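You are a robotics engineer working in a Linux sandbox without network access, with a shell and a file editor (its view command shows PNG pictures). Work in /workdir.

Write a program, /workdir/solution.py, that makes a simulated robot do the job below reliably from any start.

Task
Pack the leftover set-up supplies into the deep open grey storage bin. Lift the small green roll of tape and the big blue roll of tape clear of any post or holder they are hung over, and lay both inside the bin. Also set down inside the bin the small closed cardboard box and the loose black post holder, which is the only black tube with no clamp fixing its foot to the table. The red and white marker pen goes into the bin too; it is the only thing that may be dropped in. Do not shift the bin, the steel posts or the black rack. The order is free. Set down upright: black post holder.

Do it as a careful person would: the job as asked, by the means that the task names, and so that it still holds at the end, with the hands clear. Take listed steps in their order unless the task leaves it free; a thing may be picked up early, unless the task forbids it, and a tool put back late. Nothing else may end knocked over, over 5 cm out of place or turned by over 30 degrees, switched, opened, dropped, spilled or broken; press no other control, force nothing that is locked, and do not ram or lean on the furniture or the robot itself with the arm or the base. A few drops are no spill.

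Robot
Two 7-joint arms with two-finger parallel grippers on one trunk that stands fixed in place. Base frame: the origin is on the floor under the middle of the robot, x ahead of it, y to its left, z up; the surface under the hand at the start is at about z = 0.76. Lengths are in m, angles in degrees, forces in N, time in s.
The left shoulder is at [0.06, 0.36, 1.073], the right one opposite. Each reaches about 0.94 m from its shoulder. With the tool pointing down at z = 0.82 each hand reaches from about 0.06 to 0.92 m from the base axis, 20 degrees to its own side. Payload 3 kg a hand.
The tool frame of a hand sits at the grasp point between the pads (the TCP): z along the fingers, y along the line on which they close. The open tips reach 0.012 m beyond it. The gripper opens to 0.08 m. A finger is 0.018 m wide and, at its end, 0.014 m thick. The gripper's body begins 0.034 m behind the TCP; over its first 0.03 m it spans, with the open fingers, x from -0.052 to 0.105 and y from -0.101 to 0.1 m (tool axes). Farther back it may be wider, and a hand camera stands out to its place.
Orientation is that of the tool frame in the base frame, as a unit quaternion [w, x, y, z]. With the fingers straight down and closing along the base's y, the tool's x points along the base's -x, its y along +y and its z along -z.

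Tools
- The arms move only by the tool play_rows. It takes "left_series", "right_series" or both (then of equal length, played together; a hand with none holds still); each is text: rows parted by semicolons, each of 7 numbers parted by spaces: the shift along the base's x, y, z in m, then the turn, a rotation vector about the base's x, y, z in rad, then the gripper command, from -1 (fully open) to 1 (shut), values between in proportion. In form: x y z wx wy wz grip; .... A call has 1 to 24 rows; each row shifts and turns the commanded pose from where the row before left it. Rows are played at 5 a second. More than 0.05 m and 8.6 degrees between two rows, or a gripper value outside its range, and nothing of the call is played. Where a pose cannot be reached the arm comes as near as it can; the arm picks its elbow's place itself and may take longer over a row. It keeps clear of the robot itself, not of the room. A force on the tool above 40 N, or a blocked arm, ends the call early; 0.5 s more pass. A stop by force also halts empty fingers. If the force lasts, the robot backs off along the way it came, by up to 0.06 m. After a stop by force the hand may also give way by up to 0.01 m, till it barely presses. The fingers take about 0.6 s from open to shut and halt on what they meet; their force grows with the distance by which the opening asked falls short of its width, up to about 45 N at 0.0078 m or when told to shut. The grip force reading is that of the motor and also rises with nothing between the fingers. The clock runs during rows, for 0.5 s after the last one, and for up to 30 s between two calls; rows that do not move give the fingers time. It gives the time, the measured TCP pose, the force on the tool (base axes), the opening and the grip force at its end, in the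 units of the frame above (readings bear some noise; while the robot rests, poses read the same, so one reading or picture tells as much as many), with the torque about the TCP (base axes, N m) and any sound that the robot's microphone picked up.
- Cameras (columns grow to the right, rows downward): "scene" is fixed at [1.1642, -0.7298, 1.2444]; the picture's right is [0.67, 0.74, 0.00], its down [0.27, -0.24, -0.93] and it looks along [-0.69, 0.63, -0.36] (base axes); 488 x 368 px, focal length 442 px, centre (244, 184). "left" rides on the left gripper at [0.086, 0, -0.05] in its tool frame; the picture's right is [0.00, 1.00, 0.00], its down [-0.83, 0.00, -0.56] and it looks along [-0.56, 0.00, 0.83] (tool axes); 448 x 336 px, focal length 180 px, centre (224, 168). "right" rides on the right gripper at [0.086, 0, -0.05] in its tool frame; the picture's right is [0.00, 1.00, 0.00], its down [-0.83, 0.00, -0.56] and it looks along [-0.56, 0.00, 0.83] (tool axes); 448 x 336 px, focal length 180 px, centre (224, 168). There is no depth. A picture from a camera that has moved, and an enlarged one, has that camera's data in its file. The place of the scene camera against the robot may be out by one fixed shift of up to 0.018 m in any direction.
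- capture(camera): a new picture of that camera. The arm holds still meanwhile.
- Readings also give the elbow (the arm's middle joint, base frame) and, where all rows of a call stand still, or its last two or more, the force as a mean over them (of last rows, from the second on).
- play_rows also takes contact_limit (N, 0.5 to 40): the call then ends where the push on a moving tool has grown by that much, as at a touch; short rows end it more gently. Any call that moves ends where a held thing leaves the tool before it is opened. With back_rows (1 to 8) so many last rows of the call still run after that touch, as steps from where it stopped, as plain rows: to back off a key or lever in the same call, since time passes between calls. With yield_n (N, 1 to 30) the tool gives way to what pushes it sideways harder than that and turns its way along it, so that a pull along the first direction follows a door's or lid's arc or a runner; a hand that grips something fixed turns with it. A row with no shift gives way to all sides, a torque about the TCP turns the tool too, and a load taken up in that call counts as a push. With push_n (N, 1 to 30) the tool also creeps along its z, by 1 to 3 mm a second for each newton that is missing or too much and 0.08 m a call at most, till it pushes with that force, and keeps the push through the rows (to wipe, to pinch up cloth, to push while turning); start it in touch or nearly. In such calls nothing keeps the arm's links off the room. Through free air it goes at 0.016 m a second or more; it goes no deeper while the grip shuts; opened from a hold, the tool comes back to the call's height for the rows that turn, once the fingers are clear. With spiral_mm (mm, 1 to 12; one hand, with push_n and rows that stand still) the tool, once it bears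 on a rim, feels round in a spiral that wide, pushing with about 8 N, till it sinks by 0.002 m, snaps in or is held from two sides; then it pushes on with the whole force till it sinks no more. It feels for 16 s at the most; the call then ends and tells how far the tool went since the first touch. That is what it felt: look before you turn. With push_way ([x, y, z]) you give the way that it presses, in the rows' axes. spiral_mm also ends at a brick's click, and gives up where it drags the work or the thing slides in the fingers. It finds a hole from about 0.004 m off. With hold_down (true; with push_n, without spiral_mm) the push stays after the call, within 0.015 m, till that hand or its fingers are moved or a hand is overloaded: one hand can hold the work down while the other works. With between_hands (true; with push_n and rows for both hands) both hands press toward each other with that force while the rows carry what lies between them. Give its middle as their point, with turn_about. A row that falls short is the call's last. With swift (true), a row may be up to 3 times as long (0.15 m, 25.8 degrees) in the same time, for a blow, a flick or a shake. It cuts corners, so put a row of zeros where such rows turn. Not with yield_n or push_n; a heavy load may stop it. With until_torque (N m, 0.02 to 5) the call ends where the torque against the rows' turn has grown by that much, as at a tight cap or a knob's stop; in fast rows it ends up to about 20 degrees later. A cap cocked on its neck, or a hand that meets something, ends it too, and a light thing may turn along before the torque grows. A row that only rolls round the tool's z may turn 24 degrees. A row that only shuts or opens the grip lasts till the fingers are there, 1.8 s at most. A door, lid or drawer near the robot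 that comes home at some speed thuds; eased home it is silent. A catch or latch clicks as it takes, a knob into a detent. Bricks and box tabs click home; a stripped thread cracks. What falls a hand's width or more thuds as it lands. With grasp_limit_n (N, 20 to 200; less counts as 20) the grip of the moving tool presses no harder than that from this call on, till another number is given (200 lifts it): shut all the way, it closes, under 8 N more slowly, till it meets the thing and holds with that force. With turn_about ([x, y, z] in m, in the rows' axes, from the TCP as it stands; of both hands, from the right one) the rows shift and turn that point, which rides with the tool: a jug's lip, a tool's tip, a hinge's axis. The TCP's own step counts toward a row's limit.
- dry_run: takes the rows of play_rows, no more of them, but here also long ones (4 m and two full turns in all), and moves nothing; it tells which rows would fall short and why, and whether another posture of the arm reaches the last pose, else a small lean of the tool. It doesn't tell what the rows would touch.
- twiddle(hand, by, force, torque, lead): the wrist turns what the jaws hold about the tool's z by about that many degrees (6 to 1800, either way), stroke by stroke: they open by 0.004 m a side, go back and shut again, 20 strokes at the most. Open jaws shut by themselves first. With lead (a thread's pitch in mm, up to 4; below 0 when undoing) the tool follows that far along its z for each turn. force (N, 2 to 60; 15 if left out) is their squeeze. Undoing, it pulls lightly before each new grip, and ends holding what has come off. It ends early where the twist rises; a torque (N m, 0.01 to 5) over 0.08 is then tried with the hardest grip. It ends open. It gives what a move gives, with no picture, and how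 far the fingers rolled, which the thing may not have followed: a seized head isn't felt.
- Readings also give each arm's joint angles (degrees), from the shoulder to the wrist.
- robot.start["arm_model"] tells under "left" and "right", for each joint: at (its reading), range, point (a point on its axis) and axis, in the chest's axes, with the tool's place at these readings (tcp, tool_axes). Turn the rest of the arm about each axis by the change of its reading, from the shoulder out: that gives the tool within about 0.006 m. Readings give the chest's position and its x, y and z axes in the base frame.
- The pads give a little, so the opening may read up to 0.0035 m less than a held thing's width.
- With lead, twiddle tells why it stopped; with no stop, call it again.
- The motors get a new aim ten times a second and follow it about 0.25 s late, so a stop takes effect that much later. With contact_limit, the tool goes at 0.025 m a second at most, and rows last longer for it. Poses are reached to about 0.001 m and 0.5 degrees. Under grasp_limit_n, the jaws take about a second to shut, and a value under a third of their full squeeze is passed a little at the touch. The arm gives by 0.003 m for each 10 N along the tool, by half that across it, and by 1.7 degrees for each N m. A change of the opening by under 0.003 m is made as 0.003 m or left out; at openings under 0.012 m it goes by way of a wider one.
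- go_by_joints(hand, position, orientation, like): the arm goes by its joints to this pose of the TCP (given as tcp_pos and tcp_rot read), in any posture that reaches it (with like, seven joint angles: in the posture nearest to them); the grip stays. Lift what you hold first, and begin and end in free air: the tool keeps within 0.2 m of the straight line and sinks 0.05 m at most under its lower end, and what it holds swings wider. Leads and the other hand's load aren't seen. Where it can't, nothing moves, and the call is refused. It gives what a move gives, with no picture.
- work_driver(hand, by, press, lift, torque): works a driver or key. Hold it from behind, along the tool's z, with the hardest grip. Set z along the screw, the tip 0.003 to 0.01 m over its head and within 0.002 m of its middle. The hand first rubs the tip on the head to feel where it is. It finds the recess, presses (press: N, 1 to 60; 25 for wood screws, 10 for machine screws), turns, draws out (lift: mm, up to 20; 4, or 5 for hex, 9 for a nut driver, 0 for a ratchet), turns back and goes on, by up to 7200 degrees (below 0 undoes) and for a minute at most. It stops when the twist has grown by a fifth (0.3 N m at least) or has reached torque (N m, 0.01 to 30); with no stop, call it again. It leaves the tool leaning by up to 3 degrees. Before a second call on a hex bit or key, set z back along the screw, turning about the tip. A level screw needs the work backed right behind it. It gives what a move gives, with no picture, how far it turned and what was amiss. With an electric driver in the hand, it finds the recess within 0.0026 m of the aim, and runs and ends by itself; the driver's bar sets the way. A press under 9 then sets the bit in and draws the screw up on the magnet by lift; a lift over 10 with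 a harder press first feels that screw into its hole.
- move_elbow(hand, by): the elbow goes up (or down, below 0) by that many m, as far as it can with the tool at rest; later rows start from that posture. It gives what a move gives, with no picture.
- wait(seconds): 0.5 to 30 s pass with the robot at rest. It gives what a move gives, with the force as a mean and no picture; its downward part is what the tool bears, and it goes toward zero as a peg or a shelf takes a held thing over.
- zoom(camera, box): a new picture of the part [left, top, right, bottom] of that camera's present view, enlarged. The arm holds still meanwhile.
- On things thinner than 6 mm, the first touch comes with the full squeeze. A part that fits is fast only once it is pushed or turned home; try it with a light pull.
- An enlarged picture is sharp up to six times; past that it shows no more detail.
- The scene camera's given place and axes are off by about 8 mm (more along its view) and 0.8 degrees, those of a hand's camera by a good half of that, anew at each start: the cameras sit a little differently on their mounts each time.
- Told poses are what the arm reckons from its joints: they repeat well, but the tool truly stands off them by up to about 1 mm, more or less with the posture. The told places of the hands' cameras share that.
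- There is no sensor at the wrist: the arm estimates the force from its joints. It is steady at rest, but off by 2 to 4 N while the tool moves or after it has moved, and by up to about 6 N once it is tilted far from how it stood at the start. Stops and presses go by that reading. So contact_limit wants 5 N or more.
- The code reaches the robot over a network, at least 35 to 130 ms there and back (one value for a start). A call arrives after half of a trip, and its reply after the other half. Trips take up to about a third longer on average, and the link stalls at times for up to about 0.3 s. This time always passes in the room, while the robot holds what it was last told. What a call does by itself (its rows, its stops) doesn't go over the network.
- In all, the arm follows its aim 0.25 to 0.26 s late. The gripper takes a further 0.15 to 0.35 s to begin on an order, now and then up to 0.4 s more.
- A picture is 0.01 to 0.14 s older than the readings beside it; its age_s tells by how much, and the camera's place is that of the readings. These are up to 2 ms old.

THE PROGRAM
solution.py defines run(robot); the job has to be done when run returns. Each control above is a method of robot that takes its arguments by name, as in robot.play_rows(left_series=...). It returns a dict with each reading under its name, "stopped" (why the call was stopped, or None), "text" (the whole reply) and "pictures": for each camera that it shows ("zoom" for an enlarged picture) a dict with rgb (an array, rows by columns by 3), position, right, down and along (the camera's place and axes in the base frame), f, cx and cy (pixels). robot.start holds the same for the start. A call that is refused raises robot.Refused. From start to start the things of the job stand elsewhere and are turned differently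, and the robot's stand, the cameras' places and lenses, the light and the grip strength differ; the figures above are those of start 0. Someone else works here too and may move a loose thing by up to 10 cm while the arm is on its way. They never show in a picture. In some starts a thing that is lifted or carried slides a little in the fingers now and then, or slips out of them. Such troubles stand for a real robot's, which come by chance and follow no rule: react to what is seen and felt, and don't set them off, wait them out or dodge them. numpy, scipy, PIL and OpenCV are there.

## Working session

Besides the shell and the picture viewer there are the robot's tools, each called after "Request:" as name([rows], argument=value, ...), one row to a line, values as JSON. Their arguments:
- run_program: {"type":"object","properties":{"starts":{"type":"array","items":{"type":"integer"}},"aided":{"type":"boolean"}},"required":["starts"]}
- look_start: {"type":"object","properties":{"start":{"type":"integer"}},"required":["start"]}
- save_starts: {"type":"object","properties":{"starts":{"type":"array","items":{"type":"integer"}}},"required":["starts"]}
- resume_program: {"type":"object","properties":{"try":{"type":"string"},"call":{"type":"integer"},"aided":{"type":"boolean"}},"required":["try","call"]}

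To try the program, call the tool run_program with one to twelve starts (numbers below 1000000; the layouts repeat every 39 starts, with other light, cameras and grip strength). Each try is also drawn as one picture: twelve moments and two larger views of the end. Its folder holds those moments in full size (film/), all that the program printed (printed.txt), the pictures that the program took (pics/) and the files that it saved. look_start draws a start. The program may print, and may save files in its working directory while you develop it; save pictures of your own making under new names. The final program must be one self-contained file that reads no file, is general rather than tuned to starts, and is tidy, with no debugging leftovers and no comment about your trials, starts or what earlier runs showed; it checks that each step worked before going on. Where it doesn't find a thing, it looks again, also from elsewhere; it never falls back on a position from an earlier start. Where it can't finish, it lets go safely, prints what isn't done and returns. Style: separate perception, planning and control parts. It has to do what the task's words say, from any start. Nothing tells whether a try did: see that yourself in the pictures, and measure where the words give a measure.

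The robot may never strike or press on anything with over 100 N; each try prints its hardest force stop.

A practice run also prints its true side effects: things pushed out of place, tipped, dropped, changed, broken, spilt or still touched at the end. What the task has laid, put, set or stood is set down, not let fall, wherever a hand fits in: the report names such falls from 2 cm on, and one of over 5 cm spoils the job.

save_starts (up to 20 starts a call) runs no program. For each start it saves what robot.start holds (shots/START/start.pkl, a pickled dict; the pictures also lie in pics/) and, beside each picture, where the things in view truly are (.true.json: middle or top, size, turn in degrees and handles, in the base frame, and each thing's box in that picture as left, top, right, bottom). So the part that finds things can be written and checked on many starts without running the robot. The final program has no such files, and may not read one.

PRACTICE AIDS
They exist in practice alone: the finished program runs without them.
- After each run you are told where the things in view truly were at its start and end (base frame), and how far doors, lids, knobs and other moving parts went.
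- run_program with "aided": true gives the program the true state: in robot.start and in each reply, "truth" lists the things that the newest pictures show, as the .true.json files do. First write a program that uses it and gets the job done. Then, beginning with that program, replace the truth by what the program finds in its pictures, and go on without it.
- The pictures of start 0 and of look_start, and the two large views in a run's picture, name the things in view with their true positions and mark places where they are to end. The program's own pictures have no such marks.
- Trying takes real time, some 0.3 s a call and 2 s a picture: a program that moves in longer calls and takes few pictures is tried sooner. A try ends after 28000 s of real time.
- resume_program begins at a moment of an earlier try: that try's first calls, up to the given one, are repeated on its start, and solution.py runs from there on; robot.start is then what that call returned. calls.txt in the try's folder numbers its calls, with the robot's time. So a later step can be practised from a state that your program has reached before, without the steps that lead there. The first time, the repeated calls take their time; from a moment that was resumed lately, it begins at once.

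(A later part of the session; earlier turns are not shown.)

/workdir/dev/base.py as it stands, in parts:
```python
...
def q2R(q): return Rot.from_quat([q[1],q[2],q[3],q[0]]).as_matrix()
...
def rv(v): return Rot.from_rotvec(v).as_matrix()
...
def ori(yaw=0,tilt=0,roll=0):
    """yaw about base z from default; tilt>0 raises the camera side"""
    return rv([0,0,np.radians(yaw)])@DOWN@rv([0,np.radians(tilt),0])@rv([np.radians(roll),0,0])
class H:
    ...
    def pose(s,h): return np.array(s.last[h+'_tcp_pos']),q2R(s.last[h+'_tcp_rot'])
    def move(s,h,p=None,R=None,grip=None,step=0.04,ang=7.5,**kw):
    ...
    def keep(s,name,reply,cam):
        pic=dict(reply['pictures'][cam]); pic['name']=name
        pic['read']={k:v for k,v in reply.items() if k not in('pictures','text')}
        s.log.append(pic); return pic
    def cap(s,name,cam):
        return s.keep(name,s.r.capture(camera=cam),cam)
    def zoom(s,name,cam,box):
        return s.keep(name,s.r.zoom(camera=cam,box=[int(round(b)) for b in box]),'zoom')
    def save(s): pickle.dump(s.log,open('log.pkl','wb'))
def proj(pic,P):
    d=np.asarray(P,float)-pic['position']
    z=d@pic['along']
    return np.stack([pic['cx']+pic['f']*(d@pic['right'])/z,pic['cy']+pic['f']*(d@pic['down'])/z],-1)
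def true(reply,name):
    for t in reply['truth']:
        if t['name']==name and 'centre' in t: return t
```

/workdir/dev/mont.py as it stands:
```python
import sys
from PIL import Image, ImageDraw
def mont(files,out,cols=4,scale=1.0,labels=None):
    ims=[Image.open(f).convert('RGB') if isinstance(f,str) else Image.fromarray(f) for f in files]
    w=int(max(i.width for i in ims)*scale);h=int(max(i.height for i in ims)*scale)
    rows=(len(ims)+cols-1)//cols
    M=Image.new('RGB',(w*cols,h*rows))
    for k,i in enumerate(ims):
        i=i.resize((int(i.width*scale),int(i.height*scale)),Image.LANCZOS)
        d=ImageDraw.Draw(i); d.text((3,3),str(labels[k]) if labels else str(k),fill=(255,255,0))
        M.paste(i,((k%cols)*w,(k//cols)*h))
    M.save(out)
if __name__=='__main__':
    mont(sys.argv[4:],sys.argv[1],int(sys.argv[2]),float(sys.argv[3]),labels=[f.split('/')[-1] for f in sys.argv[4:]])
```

View /workdir/dev/v/a.png

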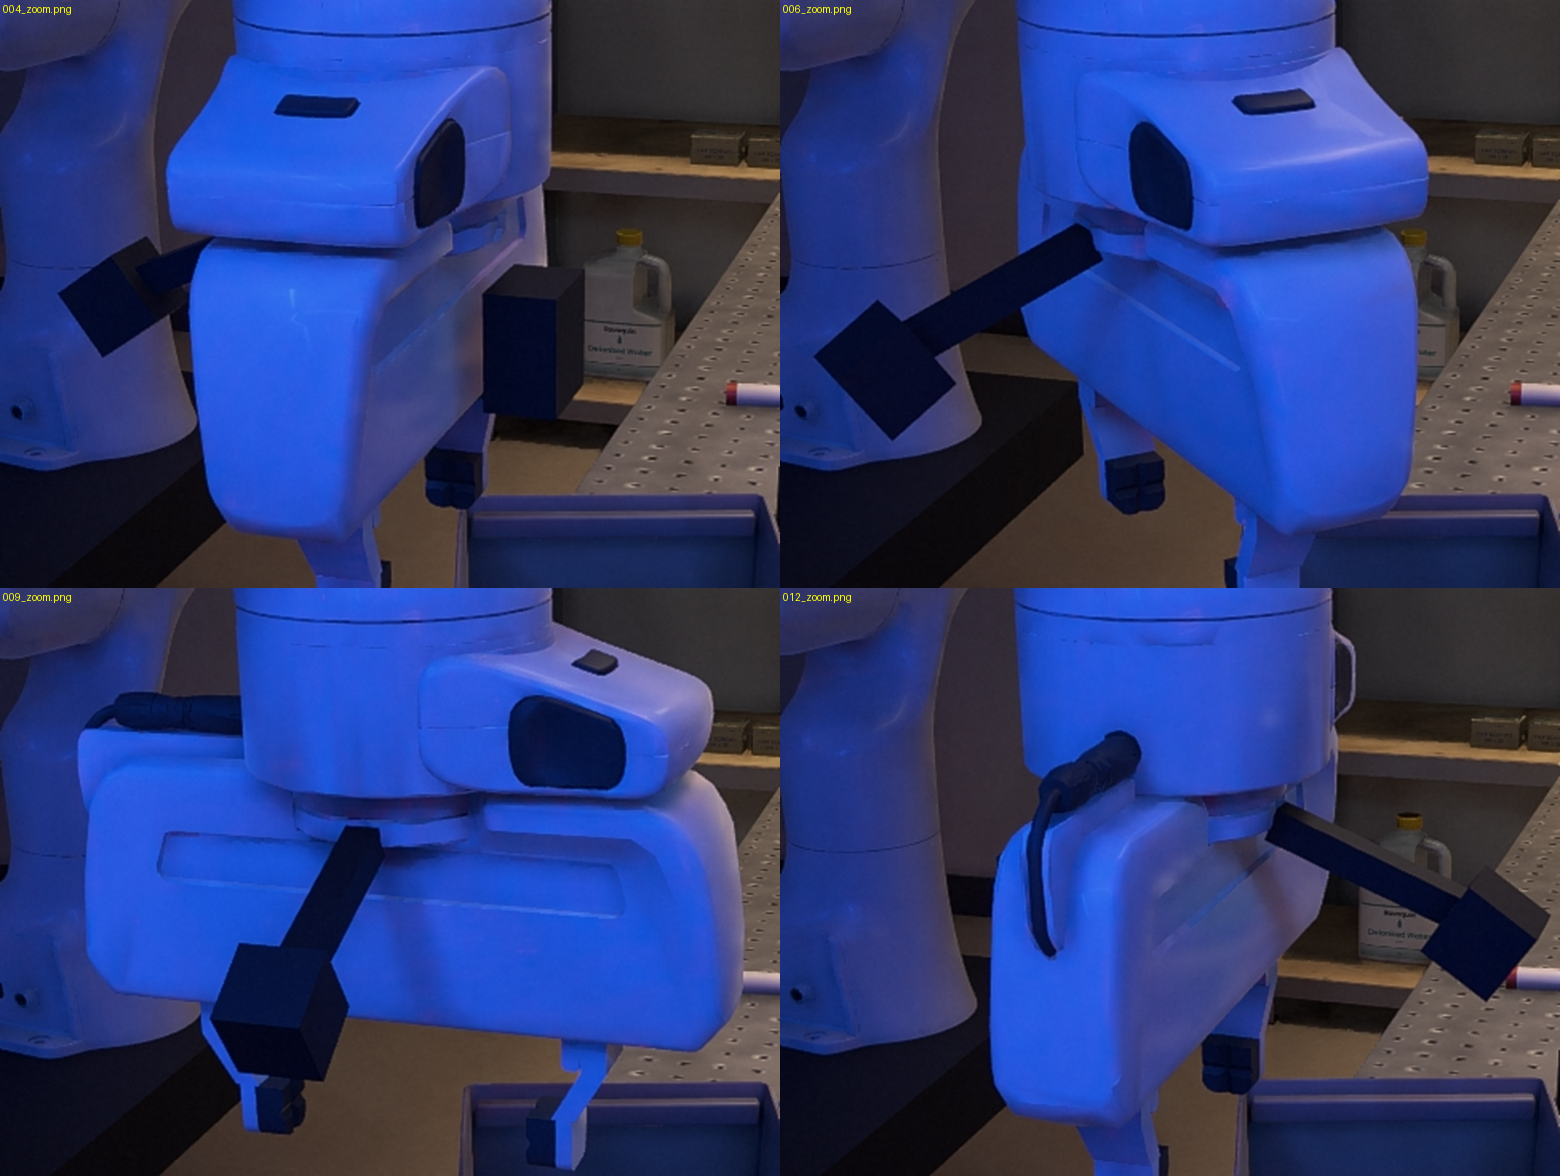

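```bash
cd /workdir; cat > dev/e2.py <<'E'
def look(h,hand,target,dist,yaw,tilt,name,zooms=(2.5,)):
    R=ori(yaw,tilt)
    al=R@np.array([-0.5619,0,0.8272])
    al2=rv(R[:,1]*np.radians(12))@al
    p=np.array(target)-al2*dist-R@np.array([0.086,0,-0.05])
    h.move(hand,p,R)
    pic=h.cap(name,hand)
    u,v=proj(pic,target)
    for z in zooms:
        w,hh=448/z,336/z
        l=np.clip(u-w/2,0,448-w);t=np.clip(v-hh/2,0,336-hh)
        h.zoom(name+'_z%.1f'%z,hand,[l,t,l+w,t+hh])
def run(robot):
    h=H(robot)
    sc=robot.start['pictures']['scene']
    P=np.array([0.57,-0.25,1.12])
    d=sc['position']-P
    a=np.degrees(np.arctan2(d[1],d[0]))+90
    for yaw,g in ((a,-1),(a+90,-1),(a+90,1),(a-90,0)):
        if g==0: h.move('right',P,ori(a),grip=g)
        h.move('right',P,ori(yaw),grip=g); h.move('right')
        p,R=h.pose('right')
        u,v=proj(sc,p-R[:,2]*0.09)
        w=110
        l,t=max(0,u-w),max(0,v-w*.75)
        h.zoom('hand','scene',[l,t,l+2*w,t+1.5*w])
    h.move('right',P,ori(0),grip=-1)
    b=true(robot.start,'parts bin'); c=np.array(b['centre'])
    look(h,'right',c,0.30,b['yaw'],20,'bin_a',(1.3,))
    look(h,'right',c,0.33,b['yaw']+90,-15,'bin_b',(1.3,))
    h.move('right',None,ori(b['yaw'],0))
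    look(h,'right',c,0.33,b['yaw']-90,-15,'bin_c',(1.3,))
    bx=true(robot.start,'short screw box')
    look(h,'right',bx['centre'],0.25,0,20,'box',(3,))
    for n,dist in (('masking tape',0.25),('insulating tape',0.22),('marker pen',0.25)):
        t=true(robot.start,n)
        look(h,'left',t['centre'],dist,0,10,n,(3.5,))
        if 'tape' in n:
            look(h,'left',t['centre'],dist,0,-20,n+'2',(3.5,))
            look(h,'left',t['centre'],dist,-80,-10,n+'3',(3.5,))
    h.save()
E
cat dev/base.py dev/e2.py > solution.py
```

```text
(no output)
```

Request:
run_program(starts=[10], aided=true)

```text
start 10: the program ran to its end; ended at 54 s after 48 calls; force stops 0; side effects: none; picture: runs/004_start10/film.png
truly, at the start (base frame, m): masking tape middle [0.62, 0.183, 0.772], turned -90.0 degrees; parts bin top [0.578, -0.107, 0.764], turned 17.0 degrees; short screw box middle [0.634, -0.309, 0.785], turned -70.0 degrees; insulating tape middle [0.76, 0.385, 0.784], turned -90.0 degrees; tall post holder middle [0.615, 0.2, 0.795], turned -90.0 degrees; marker pen middle [0.584, 0.492, 0.769], turned 8.0 degrees; parts bin middle [0.578, -0.107, 0.822], turned 17.0 degrees; beam shutter middle [0.81, -0.292, 0.865], slid to 0.0 (shut 0.0, open 0.025); waveplate lever middle [0.814, -0.028, 0.854], turned to -0.0 degrees (shut 0.0, open 46.0); hex key middle [0.735, -0.14, 0.762], turned -90.0 degrees; filter wheel middle [0.834, -0.218, 0.845], turned to 0.0 degrees (shut 0.0, open 270.0); cured mirror middle [0.733, 0.0, 0.768], turned -98.0 degrees; upper mirror knob middle [0.767, 0.168, 0.862], turned to 0.0 degrees (shut 0.0, open 120.0)
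truly, at the end (base frame, m): masking tape middle [0.62, 0.183, 0.772], turned -90.0 degrees; parts bin top [0.578, -0.107, 0.764], turned 17.0 degrees; short screw box middle [0.634, -0.309, 0.785], turned -70.0 degrees; insulating tape middle [0.76, 0.385, 0.784], turned -90.0 degrees; tall post holder middle [0.615, 0.2, 0.795], turned -90.0 degrees; marker pen middle [0.584, 0.492, 0.769], turned 8.0 degrees; parts bin middle [0.578, -0.107, 0.822], turned 17.0 degrees; beam shutter middle [0.81, -0.292, 0.865], slid to 0.0 (shut 0.0, open 0.025); filter wheel middle [0.834, -0.218, 0.845], turned to 0.0 degrees (shut 0.0, open 270.0); lid middle [0.77, 0.61, 0.81], turned -90.0 degrees; thumbscrew middle [0.612, 0.664, 0.775], turned -90.0 degrees; hex key middle [0.735, -0.14, 0.762], turned -90.0 degrees; crystal jar middle [0.77, 0.61, 0.786], turned -90.0 degrees; thumbscrew middle [0.588, 0.687, 0.775], turned -90.0 degrees; screw tray middle [0.6, 0.7, 0.771], turned -90.0 degrees; thumbscrew middle [0.612, 0.71, 0.775], turned -90.0 degrees
truly, parts that move: beam shutter slides from 0 (shut) to 25 (open) mm: 0 at the start, 0 to 0 on the way, 0 at the end; waveplate lever turns from 0 (shut) to 46 (open) degrees: -0 at the start, -0 to -0 on the way, -0 at the end; filter wheel turns from 0 (shut) to 270 (open) degrees: 0 at the start, 0 to 0 on the way, 0 at the end; upper mirror knob turns from 0 (shut) to 120 (open) degrees: 0 at the start, 0 to 0 on the way, 0 at the end; lower mirror knob turns from 0 (shut) to 120 (open) degrees: 0 at the start, 0 to 0 on the way, 0 at the end; pump laser shutter slides from 0 (shut) to 40 (open) mm: 40 at the start, 40 to 40 on the way, 40 at the end
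0.3] ang 0.26 q [13.9, -6.5, -1.7, 118.8, -0.3, 67.4, -94.7] F [0.4, 0.4, -0.9]
right at [ 0.5702 -0.2507  1.1197] err [0.1 0.  0. ] ang 0.16 q [13.9, -6.5, -1.7, 118.8, -0.3, 67.4, -94.5] F [0.6, 0.5, -1.0]
right at [ 0.5698 -0.2497  1.1201] err [-0.2  0.3  0.1] ang 0.42 q [14.0, -6.3, -1.7, 118.5, -0.3, 68.0, -94.8] F [0.6, 0.3, -0.9]
right at [ 0.5698 -0.2497  1.12  ] err [ 0.   0.  -0.1] ang 0.00 q [14.0, -6.3, -1.7, 118.5, -0.3, 68.0, -94.8] F [0.5, 0.4, -1.1]
right at [ 0.5698 -0.2499  1.1201] err [-0.2  0.1  0.1] ang 0.42 q [9.6, -6.4, 2.4, 118.6, 0.4, 67.8, -4.6] F [0.4, 0.0, -0.2]
right at [ 0.57   -0.2492  1.1196] err [ 0.   0.8 -0.4] ang 0.43 q [5.4, -6.1, 6.6, 118.2, 0.7, 68.3, 84.6] F [0.7, 0.0, -0.4]
right at [ 0.5698 -0.2493  1.1198] err [-0.2 -0.1  0.2] ang 0.13 q [5.4, -6.2, 6.6, 118.3, 0.8, 68.1, 84.5] F [0.9, 0.4, 0.3]
right at [ 0.5699 -0.2505  1.1202] err [-0.1 -0.5  0.2] ang 0.28 q [8.4, -6.3, 3.6, 118.4, 0.2, 68.0, 12.0] F [0.3, 0.2, 0.4]
right at [ 0.6271 -0.0912  1.0461] err [-0.9  0.5  0.7] ang 0.35 q [16.7, 28.9, 10.2, 79.5, -1.7, 91.5, 9.9] F [1.4, -1.4, 0.1]
right at [ 0.6097 -0.2049  1.0586] err [ 1.5  1.  -0.3] ang 0.41 q [-3.6, 5.7, 15.6, 113.9, 15.1, 62.8, -102.6] F [0.8, 1.4, -0.5]
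right at [ 0.6099 -0.206   1.0578] err [ 0.2 -1.1 -0.8] ang 0.33 q [2.7, 4.9, 13.3, 114.5, -1.2, 60.9, -0.3] F [0.3, 1.8, -0.1]
right at [ 0.5472 -0.0088  1.0602] err [-0.6 -0.7  1.3] ang 0.51 q [38.6, 12.8, 1.4, 102.8, -15.4, 70.8, 119.1] F [1.1, -0.2, -1.7]
right at [ 0.6874 -0.3083  0.9574] err [-0.8  0.7 -1. ] ang 0.50 q [4.9, 33.1, -0.8, 85.4, 1.9, 81.6, 3.1] F [0.5, -0.2, 0.3]
left at [0.6434 0.1819 0.9524] err [ 0.2 -1.1  0.2] ang 0.35 q [8.8, 23.4, 8.3, 103.0, -0.2, 63.6, 16.8] F [-1.3, -2.1, -1.3]
left at [0.5498 0.1832 0.9395] err [-0.2  0.2 -0.2] ang 0.52 q [13.7, 2.2, 4.7, 144.4, -25.1, 15.4, 41.9] F [-0.6, -1.2, -1.4]
left at [0.6137 0.2222 0.9495] err [0.6 0.  0.2] ang 0.49 q [-0.9, 11.5, 13.3, 124.6, 10.3, 40.8, -76.0] F [-1.3, -2.6, 0.8]
left at [0.7902 0.3854 0.9351] err [0.6 0.4 0.2] ang 0.44 q [1.8, 49.5, -6.1, 61.8, 4.2, 79.4, -3.8] F [0.0, -1.3, -0.5]
left at [0.7098 0.385  0.9294] err [-0.4  0.  -0. ] ang 0.47 q [3.1, 21.0, -5.0, 119.9, 7.1, 18.9, -7.4] F [-0.1, -2.6, -0.8]
left at [0.7561 0.4081 0.9356] err [ 0.2 -0.4 -0.3] ang 0.14 q [-17.9, 34.6, 14.4, 91.0, 2.1, 54.6, -87.3] F [-2.5, -2.2, 0.3]
left at [0.6074 0.4912 0.9487] err [ 0.2 -0.8 -0.5] ang 0.27 q [-9.6, 15.9, -3.4, 114.7, -1.8, 59.2, -12.0] F [0.2, -2.3, 0.2]
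```

```bash
cd /workdir/dev; cat > g1.py <<'E'
from base import *
import cv2
from mont import mont
L=pickle.load(open('../runs/004_start10/log.pkl','rb'))
print([(i,p['name']) for i,p in enumerate(L)])
outs=[]
for p in L[:4]:
    r=p['read']; P=np.array(r['right_tcp_pos']); R=q2R(r['right_tcp_rot'])
    view=R.T@(P-p['position']); ax=0 if abs(view[1])>abs(view[0]) else 1
    s=3600.; W,Hh=960,860
    a,z=np.meshgrid((np.arange(W)-W/2)/s,(np.arange(Hh)-Hh)/s+0.03)
    X=P+a[...,None]*R[:,ax]+z[...,None]*R[:,2]
    uv=proj(p,X).astype(np.float32)
    im=cv2.remap(p['rgb'],uv[...,0]-.5,uv[...,1]-.5,cv2.INTER_CUBIC)
    im=(255*(im/255.)**0.7).astype(np.uint8)
    ov=im.copy()
    for k in range(-13,14):
        x=int(W/2+k*0.01*s); cv2.line(ov,(x,0),(x,Hh),(255,255,0) if k%5==0 else (150,150,150),1)
        if k%2==0: cv2.putText(ov,str(k),(x+2,20),0,0.5,(255,255,0),1)
    for k in range(-21,4):
        y=int((k*0.01-0.03)*s+Hh); cv2.line(ov,(0,y),(W,y),(255,255,0) if k%5==0 else (150,150,150),1); cv2.putText(ov,str(k),(2,y-2),0,0.5,(255,255,0),1)
    outs.append(cv2.addWeighted(im,0.5,ov,0.5,0))
mont(outs,'v/a.png',2,1.0)
E
python3 g1.py
```

```text
[(0, 'hand'), (1, 'hand'), (2, 'hand'), (3, 'hand'), (4, 'bin_a'), (5, 'bin_a_z1.3'), (6, 'bin_b'), (7, 'bin_b_z1.3'), (8, 'bin_c'), (9, 'bin_c_z1.3'), (10, 'box'), (11, 'box_z3.0'), (12, 'masking tape'), (13, 'masking tape_z3.5'), (14, 'masking tape2'), (15, 'masking tape2_z3.5'), (16, 'masking tape3'), (17, 'masking tape3_z3.5'), (18, 'insulating tape'), (19, 'insulating tape_z3.5'), (20, 'insulating tape2'), (21, 'insulating tape2_z3.5'), (22, 'insulating tape3'), (23, 'insulating tape3_z3.5'), (24, 'marker pen'), (25, 'marker pen_z3.5')]Traceback (most recent call last):
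  File "/workdir/dev/g1.py", line 8, in <module>
    r=p['read']; P=np.array(r['right_tcp_pos']); R=q2R(r['right_tcp_rot'])
                            ~^^^^^^^^^^^^^^^^^
KeyError: 'right_tcp_pos'
```

View /workdir/dev/v/a.png

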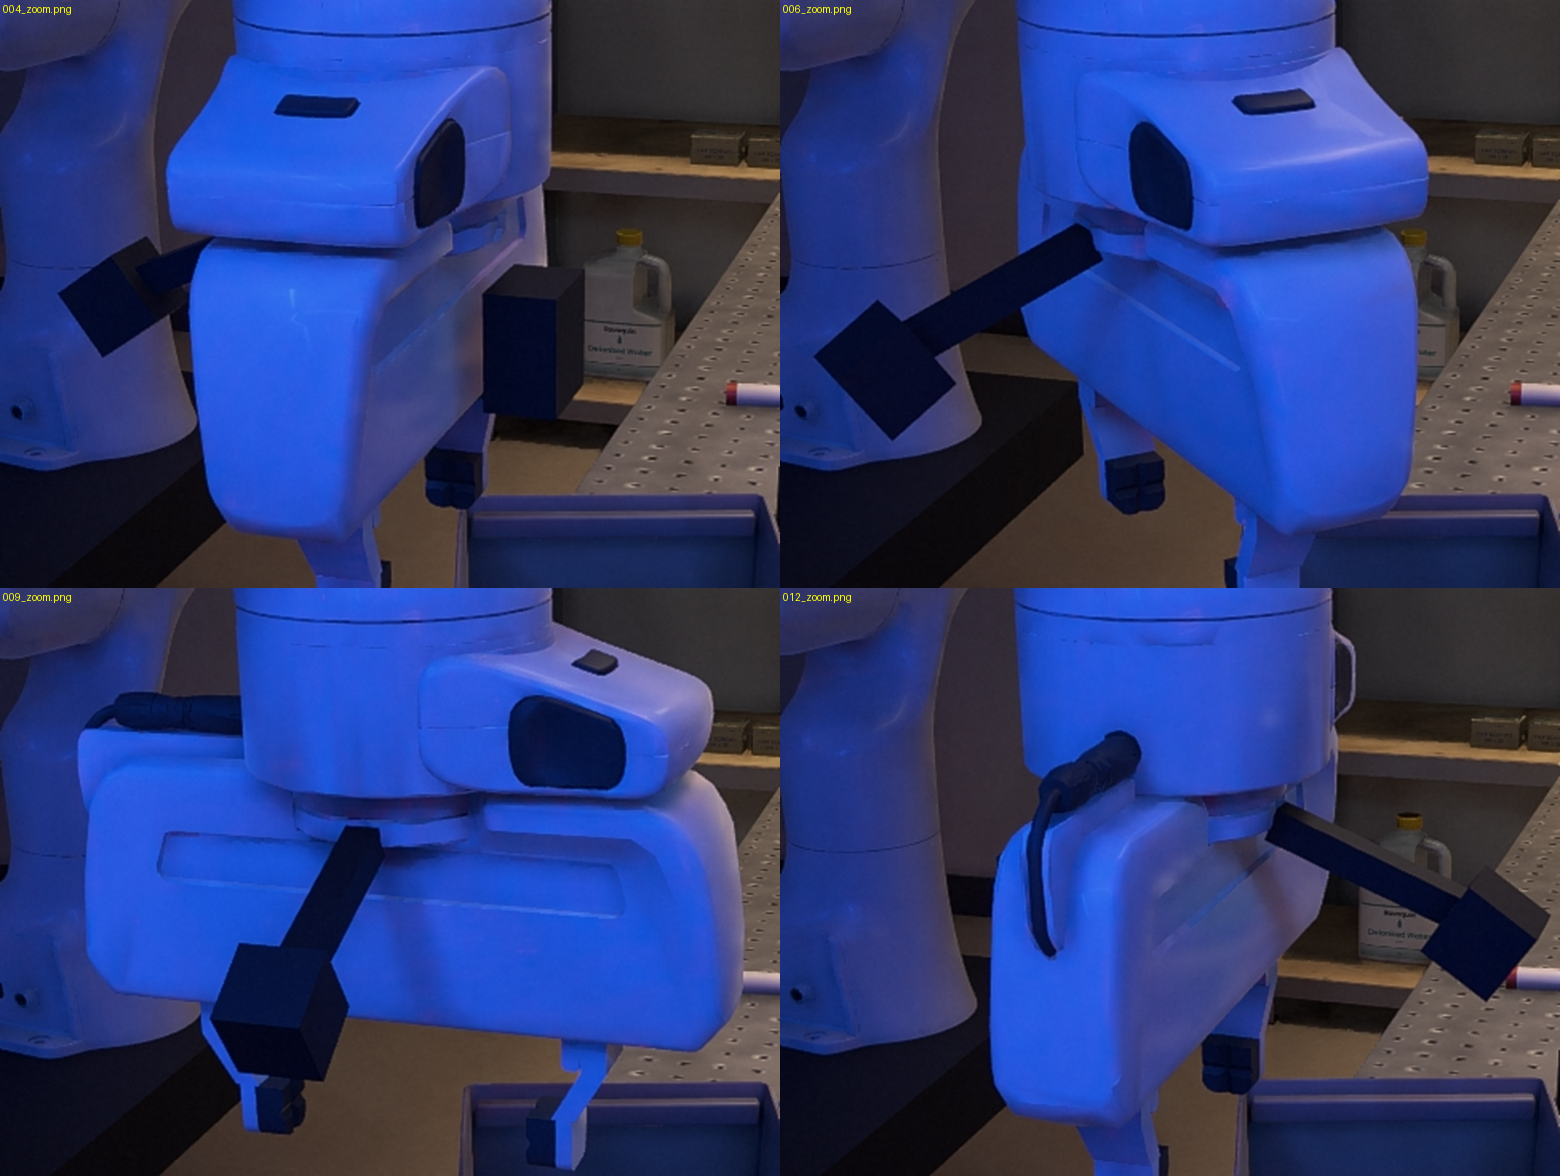

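```bash
cd /workdir/dev; sed -i "s/pic\['read'\]={k:v for k,v in reply.items() if k not in('pictures','text')}/pic['read']={k:v for k,v in {**s.last,**reply}.items() if k not in('pictures','text','arm_model')}/" base.py
python3 - <<'E'
s=open('g1.py').read()
s=s.replace("for p in L[:4]:","P=np.array([0.57,-0.25,1.12]);d=L[0]['position']-P;a0=np.degrees(np.arctan2(d[1],d[0]))+90\nprint(L[0]['read'].keys())\nfor p,yaw in zip([L[0],L[2]],(a0,a0+90)):").replace("r=p['read']; P=np.array(r['right_tcp_pos']); R=q2R(r['right_tcp_rot'])","R=ori(yaw)").replace("print([(i,p['name']) for i,p in enumerate(L)])","")
open('g1.py','w').write(s)
E
python3 g1.py
```

```text
dict_keys(['stopped', '2.22 times; it has an f, cx and cy of its own', 'truth'])
```

View /workdir/dev/v/a.png

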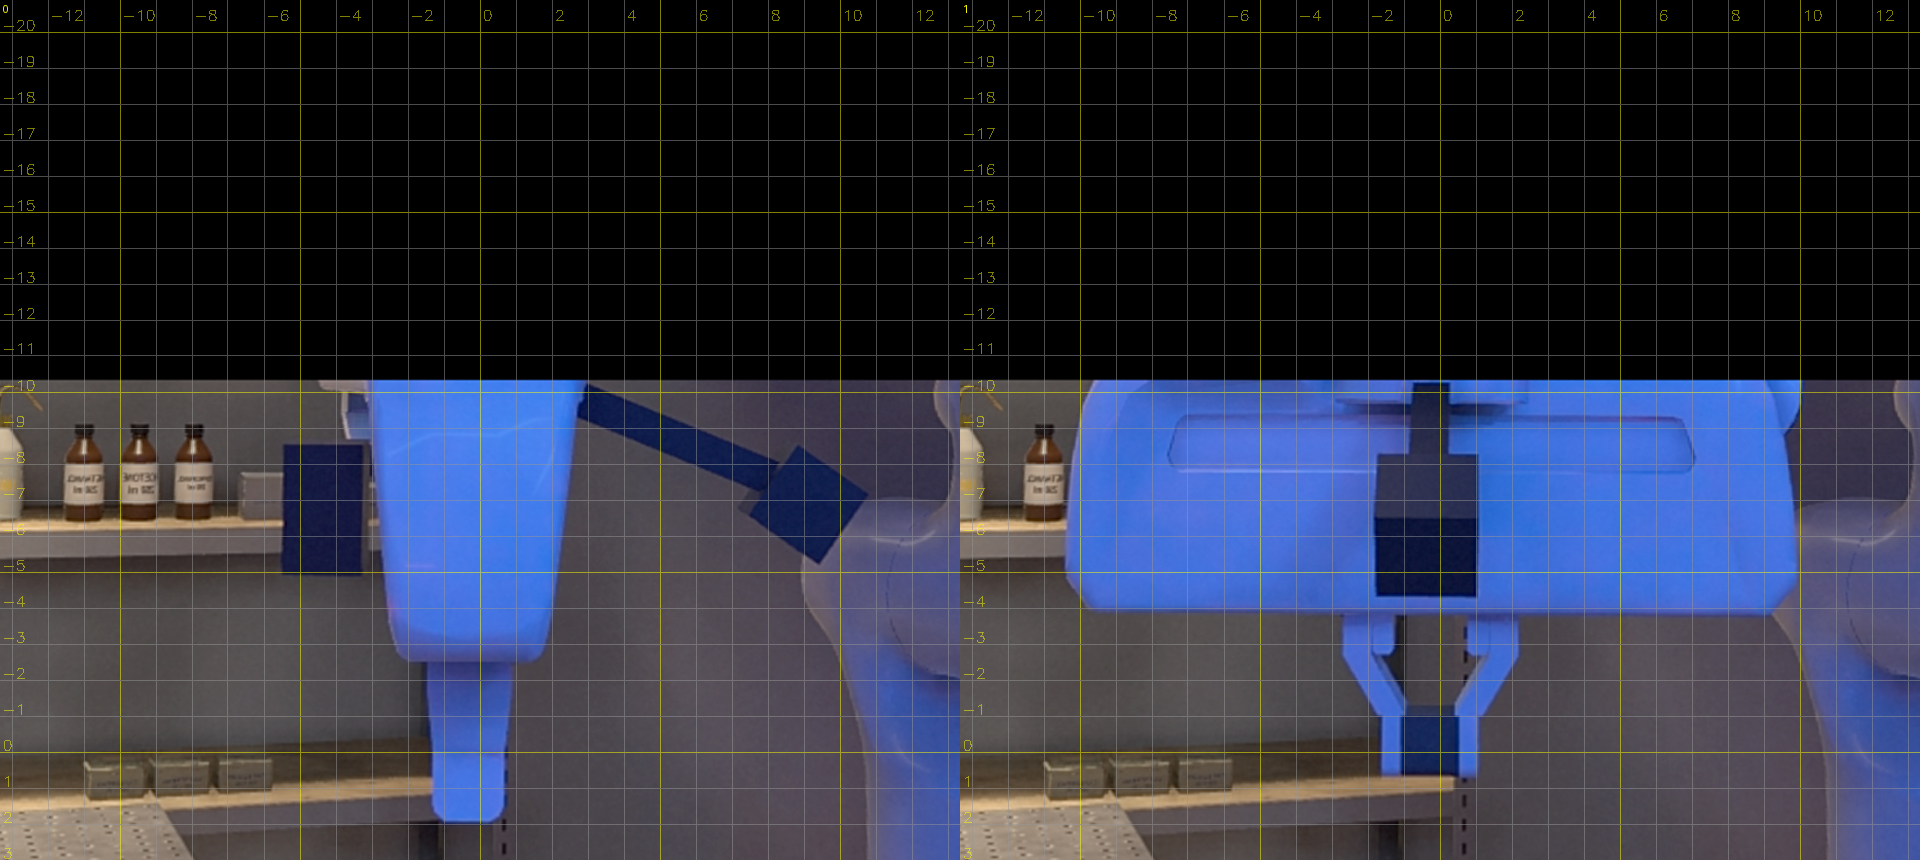

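```bash
cd /workdir/dev; python3 - <<'E'
from base import *
from mont import mont
from PIL import Image
L=pickle.load(open('../runs/004_start10/log.pkl','rb'))
g=lambda im:(255*(im/255.)**0.75).astype(np.uint8)
mont([g(L[i]['rgb']) for i in (5,7,9,11)],'v/a.png',2,1.8)
mont([L[i]['rgb'] for i in (13,15,17,19,21,23)],'v/b.png',3,1.3)
a=Image.open('../start0/pics/000_left.png').crop((20,30,280,54)).resize((1560,144),Image.NEAREST)
b=Image.open('../start0/pics/000_scene.png').crop((205,242,465,266)).resize((1560,144),Image.NEAREST)
M=Image.new('RGB',(1560,288));M.paste(a,(0,0));M.paste(b,(0,144));M.save('v/c.png')
E
```

```text
(no output)
```

View /workdir/dev/v/a.png

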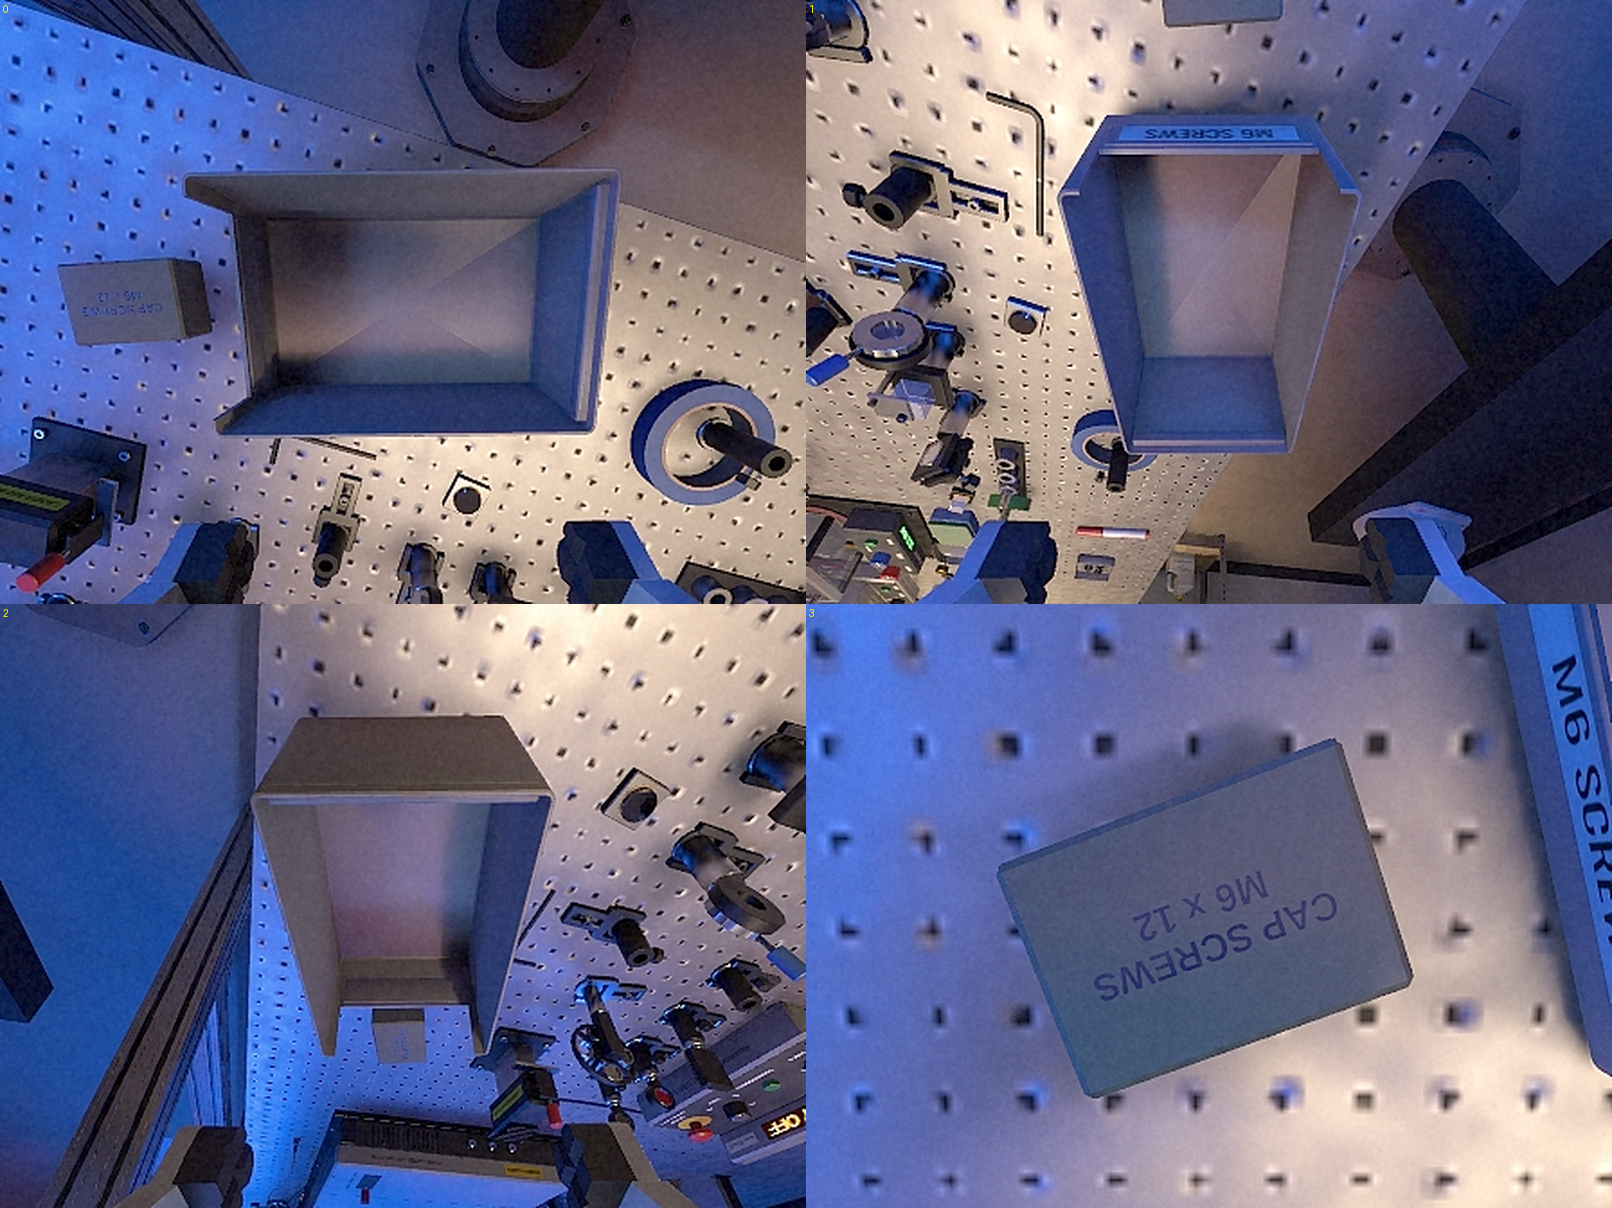

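View /workdir/dev/v/b.png

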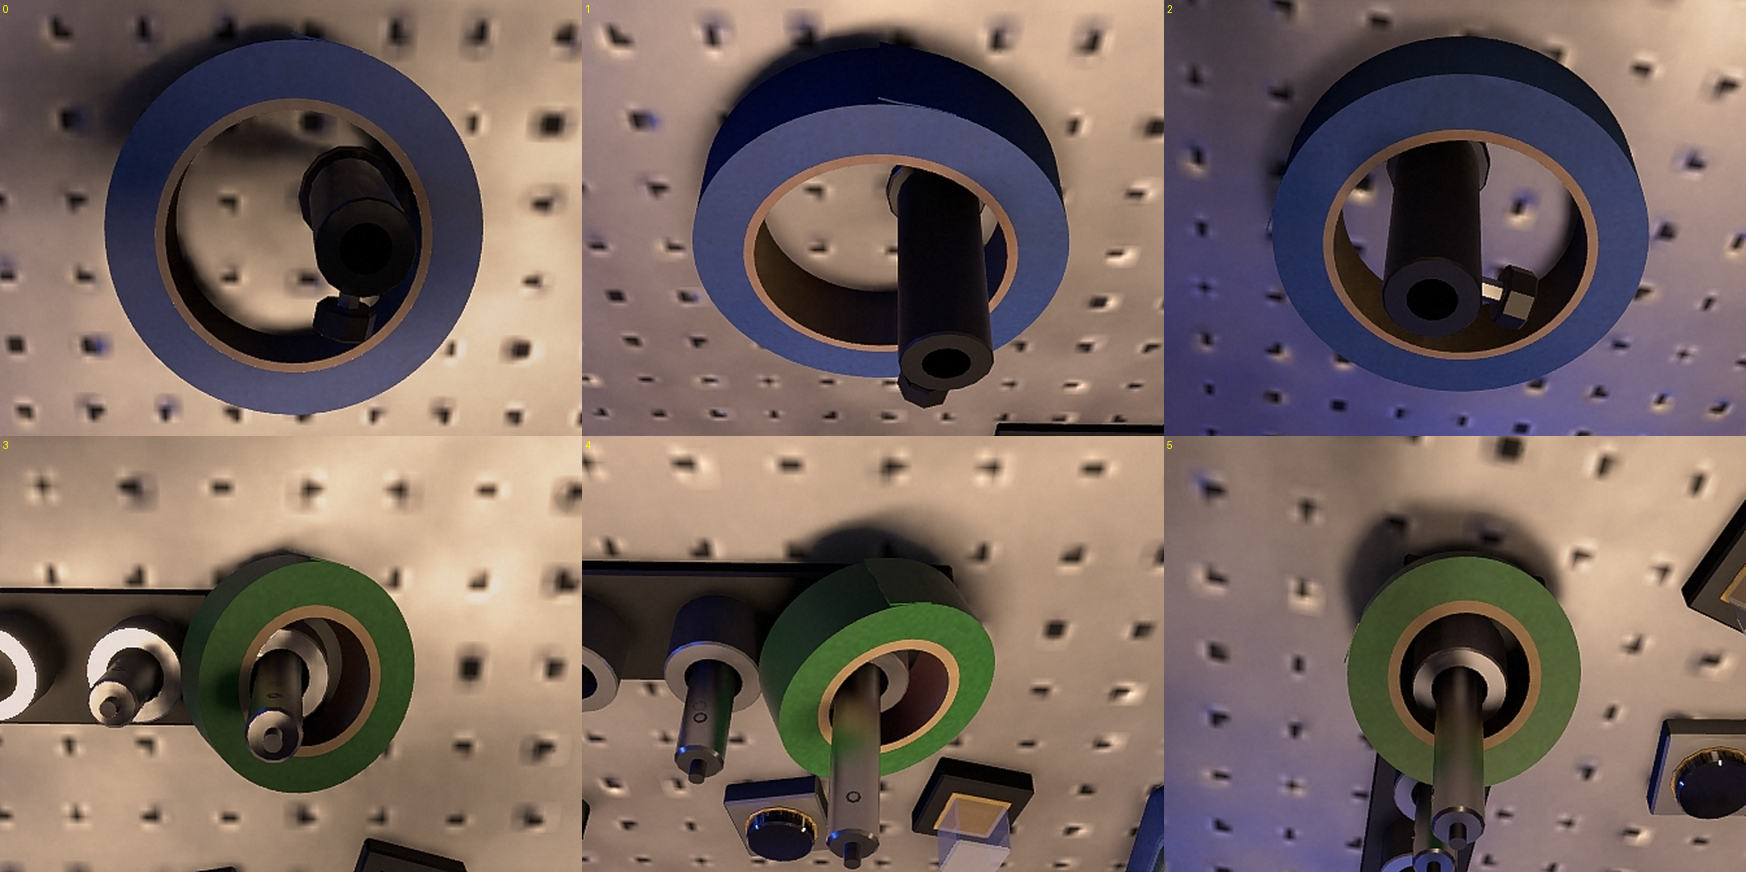

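View /workdir/dev/v/c.png

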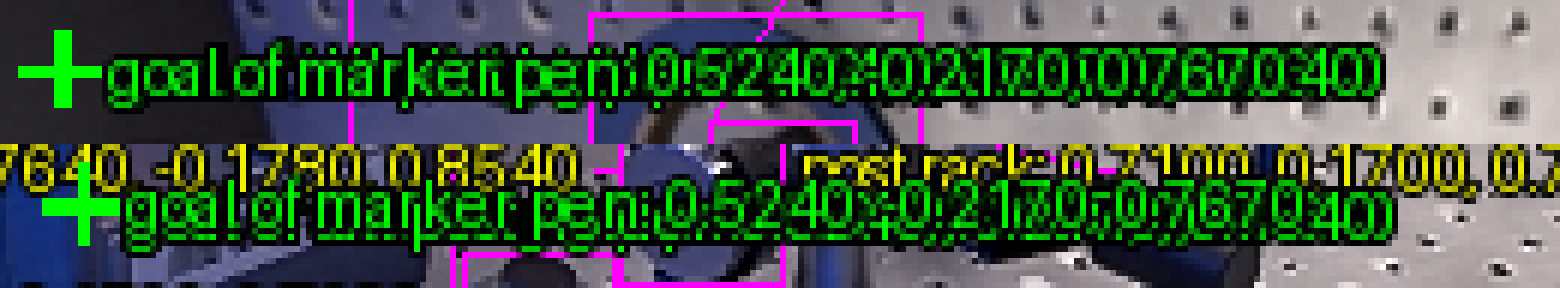

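```bash
cd /workdir/dev; cat > cal0.py <<'E'
from base import *
import cv2
from scipy.optimize import least_squares
from scipy.spatial import cKDTree
from scipy import ndimage as ndi
def corr(p,c):
    A=np.stack([p['right'],p['down'],p['along']],1)
    U,_,Vt=np.linalg.svd(A);A=U@Vt
    A2=A@rv(c[3:6]); q=dict(p); q['position']=p['position']+A@c[:3]; q['right'],q['down'],q['along']=A2.T
    return q
def hit(p,uv,z):
    d=((uv[...,0:1]-p['cx'])*p['right']+(uv[...,1:2]-p['cy'])*p['down'])/p['f']+p['along']
    return p['position']+d*((z-p['position'][2])/d[...,2:3])
def holes(p,z=0.76,res=0.001,half=0.3):
    c=p['position'][:2]; n=int(2*half/res)
    gx,gy=np.meshgrid(np.arange(n)*res+c[0]-half,np.arange(n)*res+c[1]-half,indexing='ij')
    X=np.stack([gx,gy,np.full_like(gx,z)],-1)
    uv=proj(p,X).astype(np.float32)-0.5
    g=np.log(p['rgb'].astype(np.float32).mean(2)+4)
    o=cv2.remap(g,uv[...,0],uv[...,1],cv2.INTER_CUBIC,borderMode=cv2.BORDER_CONSTANT,borderValue=0)
    o[(X-p['position'])@p['along']<0.05]=0
    d=cv2.GaussianBlur(o,(0,0),5)-cv2.GaussianBlur(o,(0,0),1.8)
    pk=np.argwhere((d==ndi.maximum_filter(d,11))&(d>0.06)); pk=pk[(pk>12).all(1)&(pk<n-13).all(1)]
    s=cv2.GaussianBlur(o,(0,0),1.5); a=np.arange(16)*np.pi/8
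    ring=s[np.rint(pk[:,0:1]+11*np.cos(a)).astype(int),np.rint(pk[:,1:2]+11*np.sin(a)).astype(int)]
    pk=pk[(ring.std(1)<0.1)&(ring.min(1)>s[pk[:,0],pk[:,1]]+0.08)]
    i,j=pk.T
    di=0.5*(d[i-1,j]-d[i+1,j])/(d[i-1,j]-2*d[i,j]+d[i+1,j]); dj=0.5*(d[i,j-1]-d[i,j+1])/(d[i,j-1]-2*d[i,j]+d[i,j+1])
    return proj(p,np.stack([(i+di)*res+c[0]-half,(j+dj)*res+c[1]-half,np.full(len(i),z)],1))
def calibrate(V,verbose=True,freez=False):
    U=[holes(p) for p in V]; c=np.zeros(7)
    for gate in (0.013,0.006,0.003,0.002):
        P=[hit(corr(p,c),u,0.76+c[6])[:,:2] for p,u in zip(V,U)]; M=[]
        for a in range(len(V)):
            for b in range(a):
                if len(P[a])==0 or len(P[b])==0: continue
                d,k=cKDTree(P[b]).query(P[a]); ok=d<gate; M.append((a,b,np.nonzero(ok)[0],k[ok]))
        def res(c):
            P=[hit(corr(p,c),u,0.76+c[6])[:,:2] for p,u in zip(V,U)]
            return np.concatenate([(P[a][i]-P[b][k]).ravel()/0.0007 for a,b,i,k in M]+[c[:3]/0.004*3,c[3:6]/0.008*3,c[6:]/(0.01 if freez else 1e-5)])
        r=least_squares(res,c,loss='soft_l1',x_scale=0.001); c=r.x
        if verbose: print(gate,[len(u) for u in U],len(r.fun)//2,np.round(c[:3]*1000,2),np.round(np.degrees(c[3:6]),2),round(c[6]*1000,2),'mad mm',np.median(abs(r.fun))*0.7)
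    return c
if __name__=='__main__':
    L=pickle.load(open('../runs/004_start10/log.pkl','rb'))
    st=pickle.load(open('../shots/10/start.pkl','rb'))
    cr=calibrate([st['pictures']['right']]+[L[i] for i in (4,6,8,10)])
    calibrate([st['pictures']['right']]+[L[i] for i in (4,6,8,10)],freez=True)
    cl=calibrate([st['pictures']['left']]+[L[i] for i in (12,14,16,18,20,22,24)])
    calibrate([st['pictures']['left']]+[L[i] for i in (12,14,16,18,20,22,24)],freez=True)
    pickle.dump((cl,cr),open('cal10.pkl','wb'))
    P=hit(corr(L[12],cl),holes(L[12]),0.76); d,k=cKDTree(P).query(P,3); print('pitch',np.median(d[:,1:]))
E
python3 cal0.py
```

```text
0.013 [128, 134, 55, 44, 161] 335 [  1.18  -1.09 -10.18] [ 0.02 -0.3   0.48] -0.01 mad mm 0.24118600629963183
0.006 [128, 134, 55, 44, 161] 335 [  1.14  -1.11 -10.27] [ 0.02 -0.29  0.48] -0.01 mad mm 0.23818550637166866
0.003 [128, 134, 55, 44, 161] 335 [  1.14  -1.11 -10.27] [ 0.02 -0.29  0.48] -0.01 mad mm 0.2381855007067557
0.002 [128, 134, 55, 44, 161] 335 [  1.14  -1.11 -10.27] [ 0.02 -0.29  0.48] -0.01 mad mm 0.2381855007067557
0.013 [128, 134, 55, 44, 161] 335 [ 1.18 -1.45 -9.41] [ 0.05 -0.3   0.5 ] -0.93 mad mm 0.18511203566712317
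0.006 [128, 134, 55, 44, 161] 335 [ 1.13 -1.47 -9.54] [ 0.05 -0.3   0.5 ] -0.92 mad mm 0.18774139214200455
0.003 [128, 134, 55, 44, 161] 335 [ 1.13 -1.47 -9.54] [ 0.05 -0.3   0.5 ] -0.92 mad mm 0.18774139082622376
0.002 [128, 134, 55, 44, 161] 335 [ 1.13 -1.47 -9.54] [ 0.05 -0.3   0.5 ] -0.92 mad mm 0.18774139082622376
0.013 [137, 198, 122, 118, 196, 108, 176, 233] 1886 [ -0.93  -2.28 -10.41] [ 0.19 -0.   -0.38] 0.25 mad mm 0.30371131869866286
0.006 [137, 198, 122, 118, 196, 108, 176, 233] 1919 [ -0.95  -2.38 -10.49] [ 0.2  -0.01 -0.4 ] 0.12 mad mm 0.2918832205147659
0.003 [137, 198, 122, 118, 196, 108, 176, 233] 1919 [ -0.95  -2.38 -10.49] [ 0.2  -0.01 -0.4 ] 0.12 mad mm 0.29188321648576654
0.002 [137, 198, 122, 118, 196, 108, 176, 233] 1911 [ -0.95  -2.38 -10.48] [ 0.2  -0.01 -0.4 ] 0.12 mad mm 0.2913621510676201
0.013 [137, 198, 122, 118, 196, 108, 176, 233] 1886 [ -0.9   -1.98 -10.67] [ 0.2  -0.   -0.37] 0.64 mad mm 0.2921472513094381
0.006 [137, 198, 122, 118, 196, 108, 176, 233] 1919 [ -0.92  -2.09 -10.75] [ 0.21 -0.01 -0.39] 0.5 mad mm 0.2832908498525133
0.003 [137, 198, 122, 118, 196, 108, 176, 233] 1919 [ -0.92  -2.09 -10.75] [ 0.21 -0.01 -0.39] 0.5 mad mm 0.2832908718026772
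0.002 [137, 198, 122, 118, 196, 108, 176, 233] 1910 [ -0.92  -2.08 -10.74] [ 0.21 -0.01 -0.39] 0.5 mad mm 0.2825216118945706
pitch 0.02478255864750959
```

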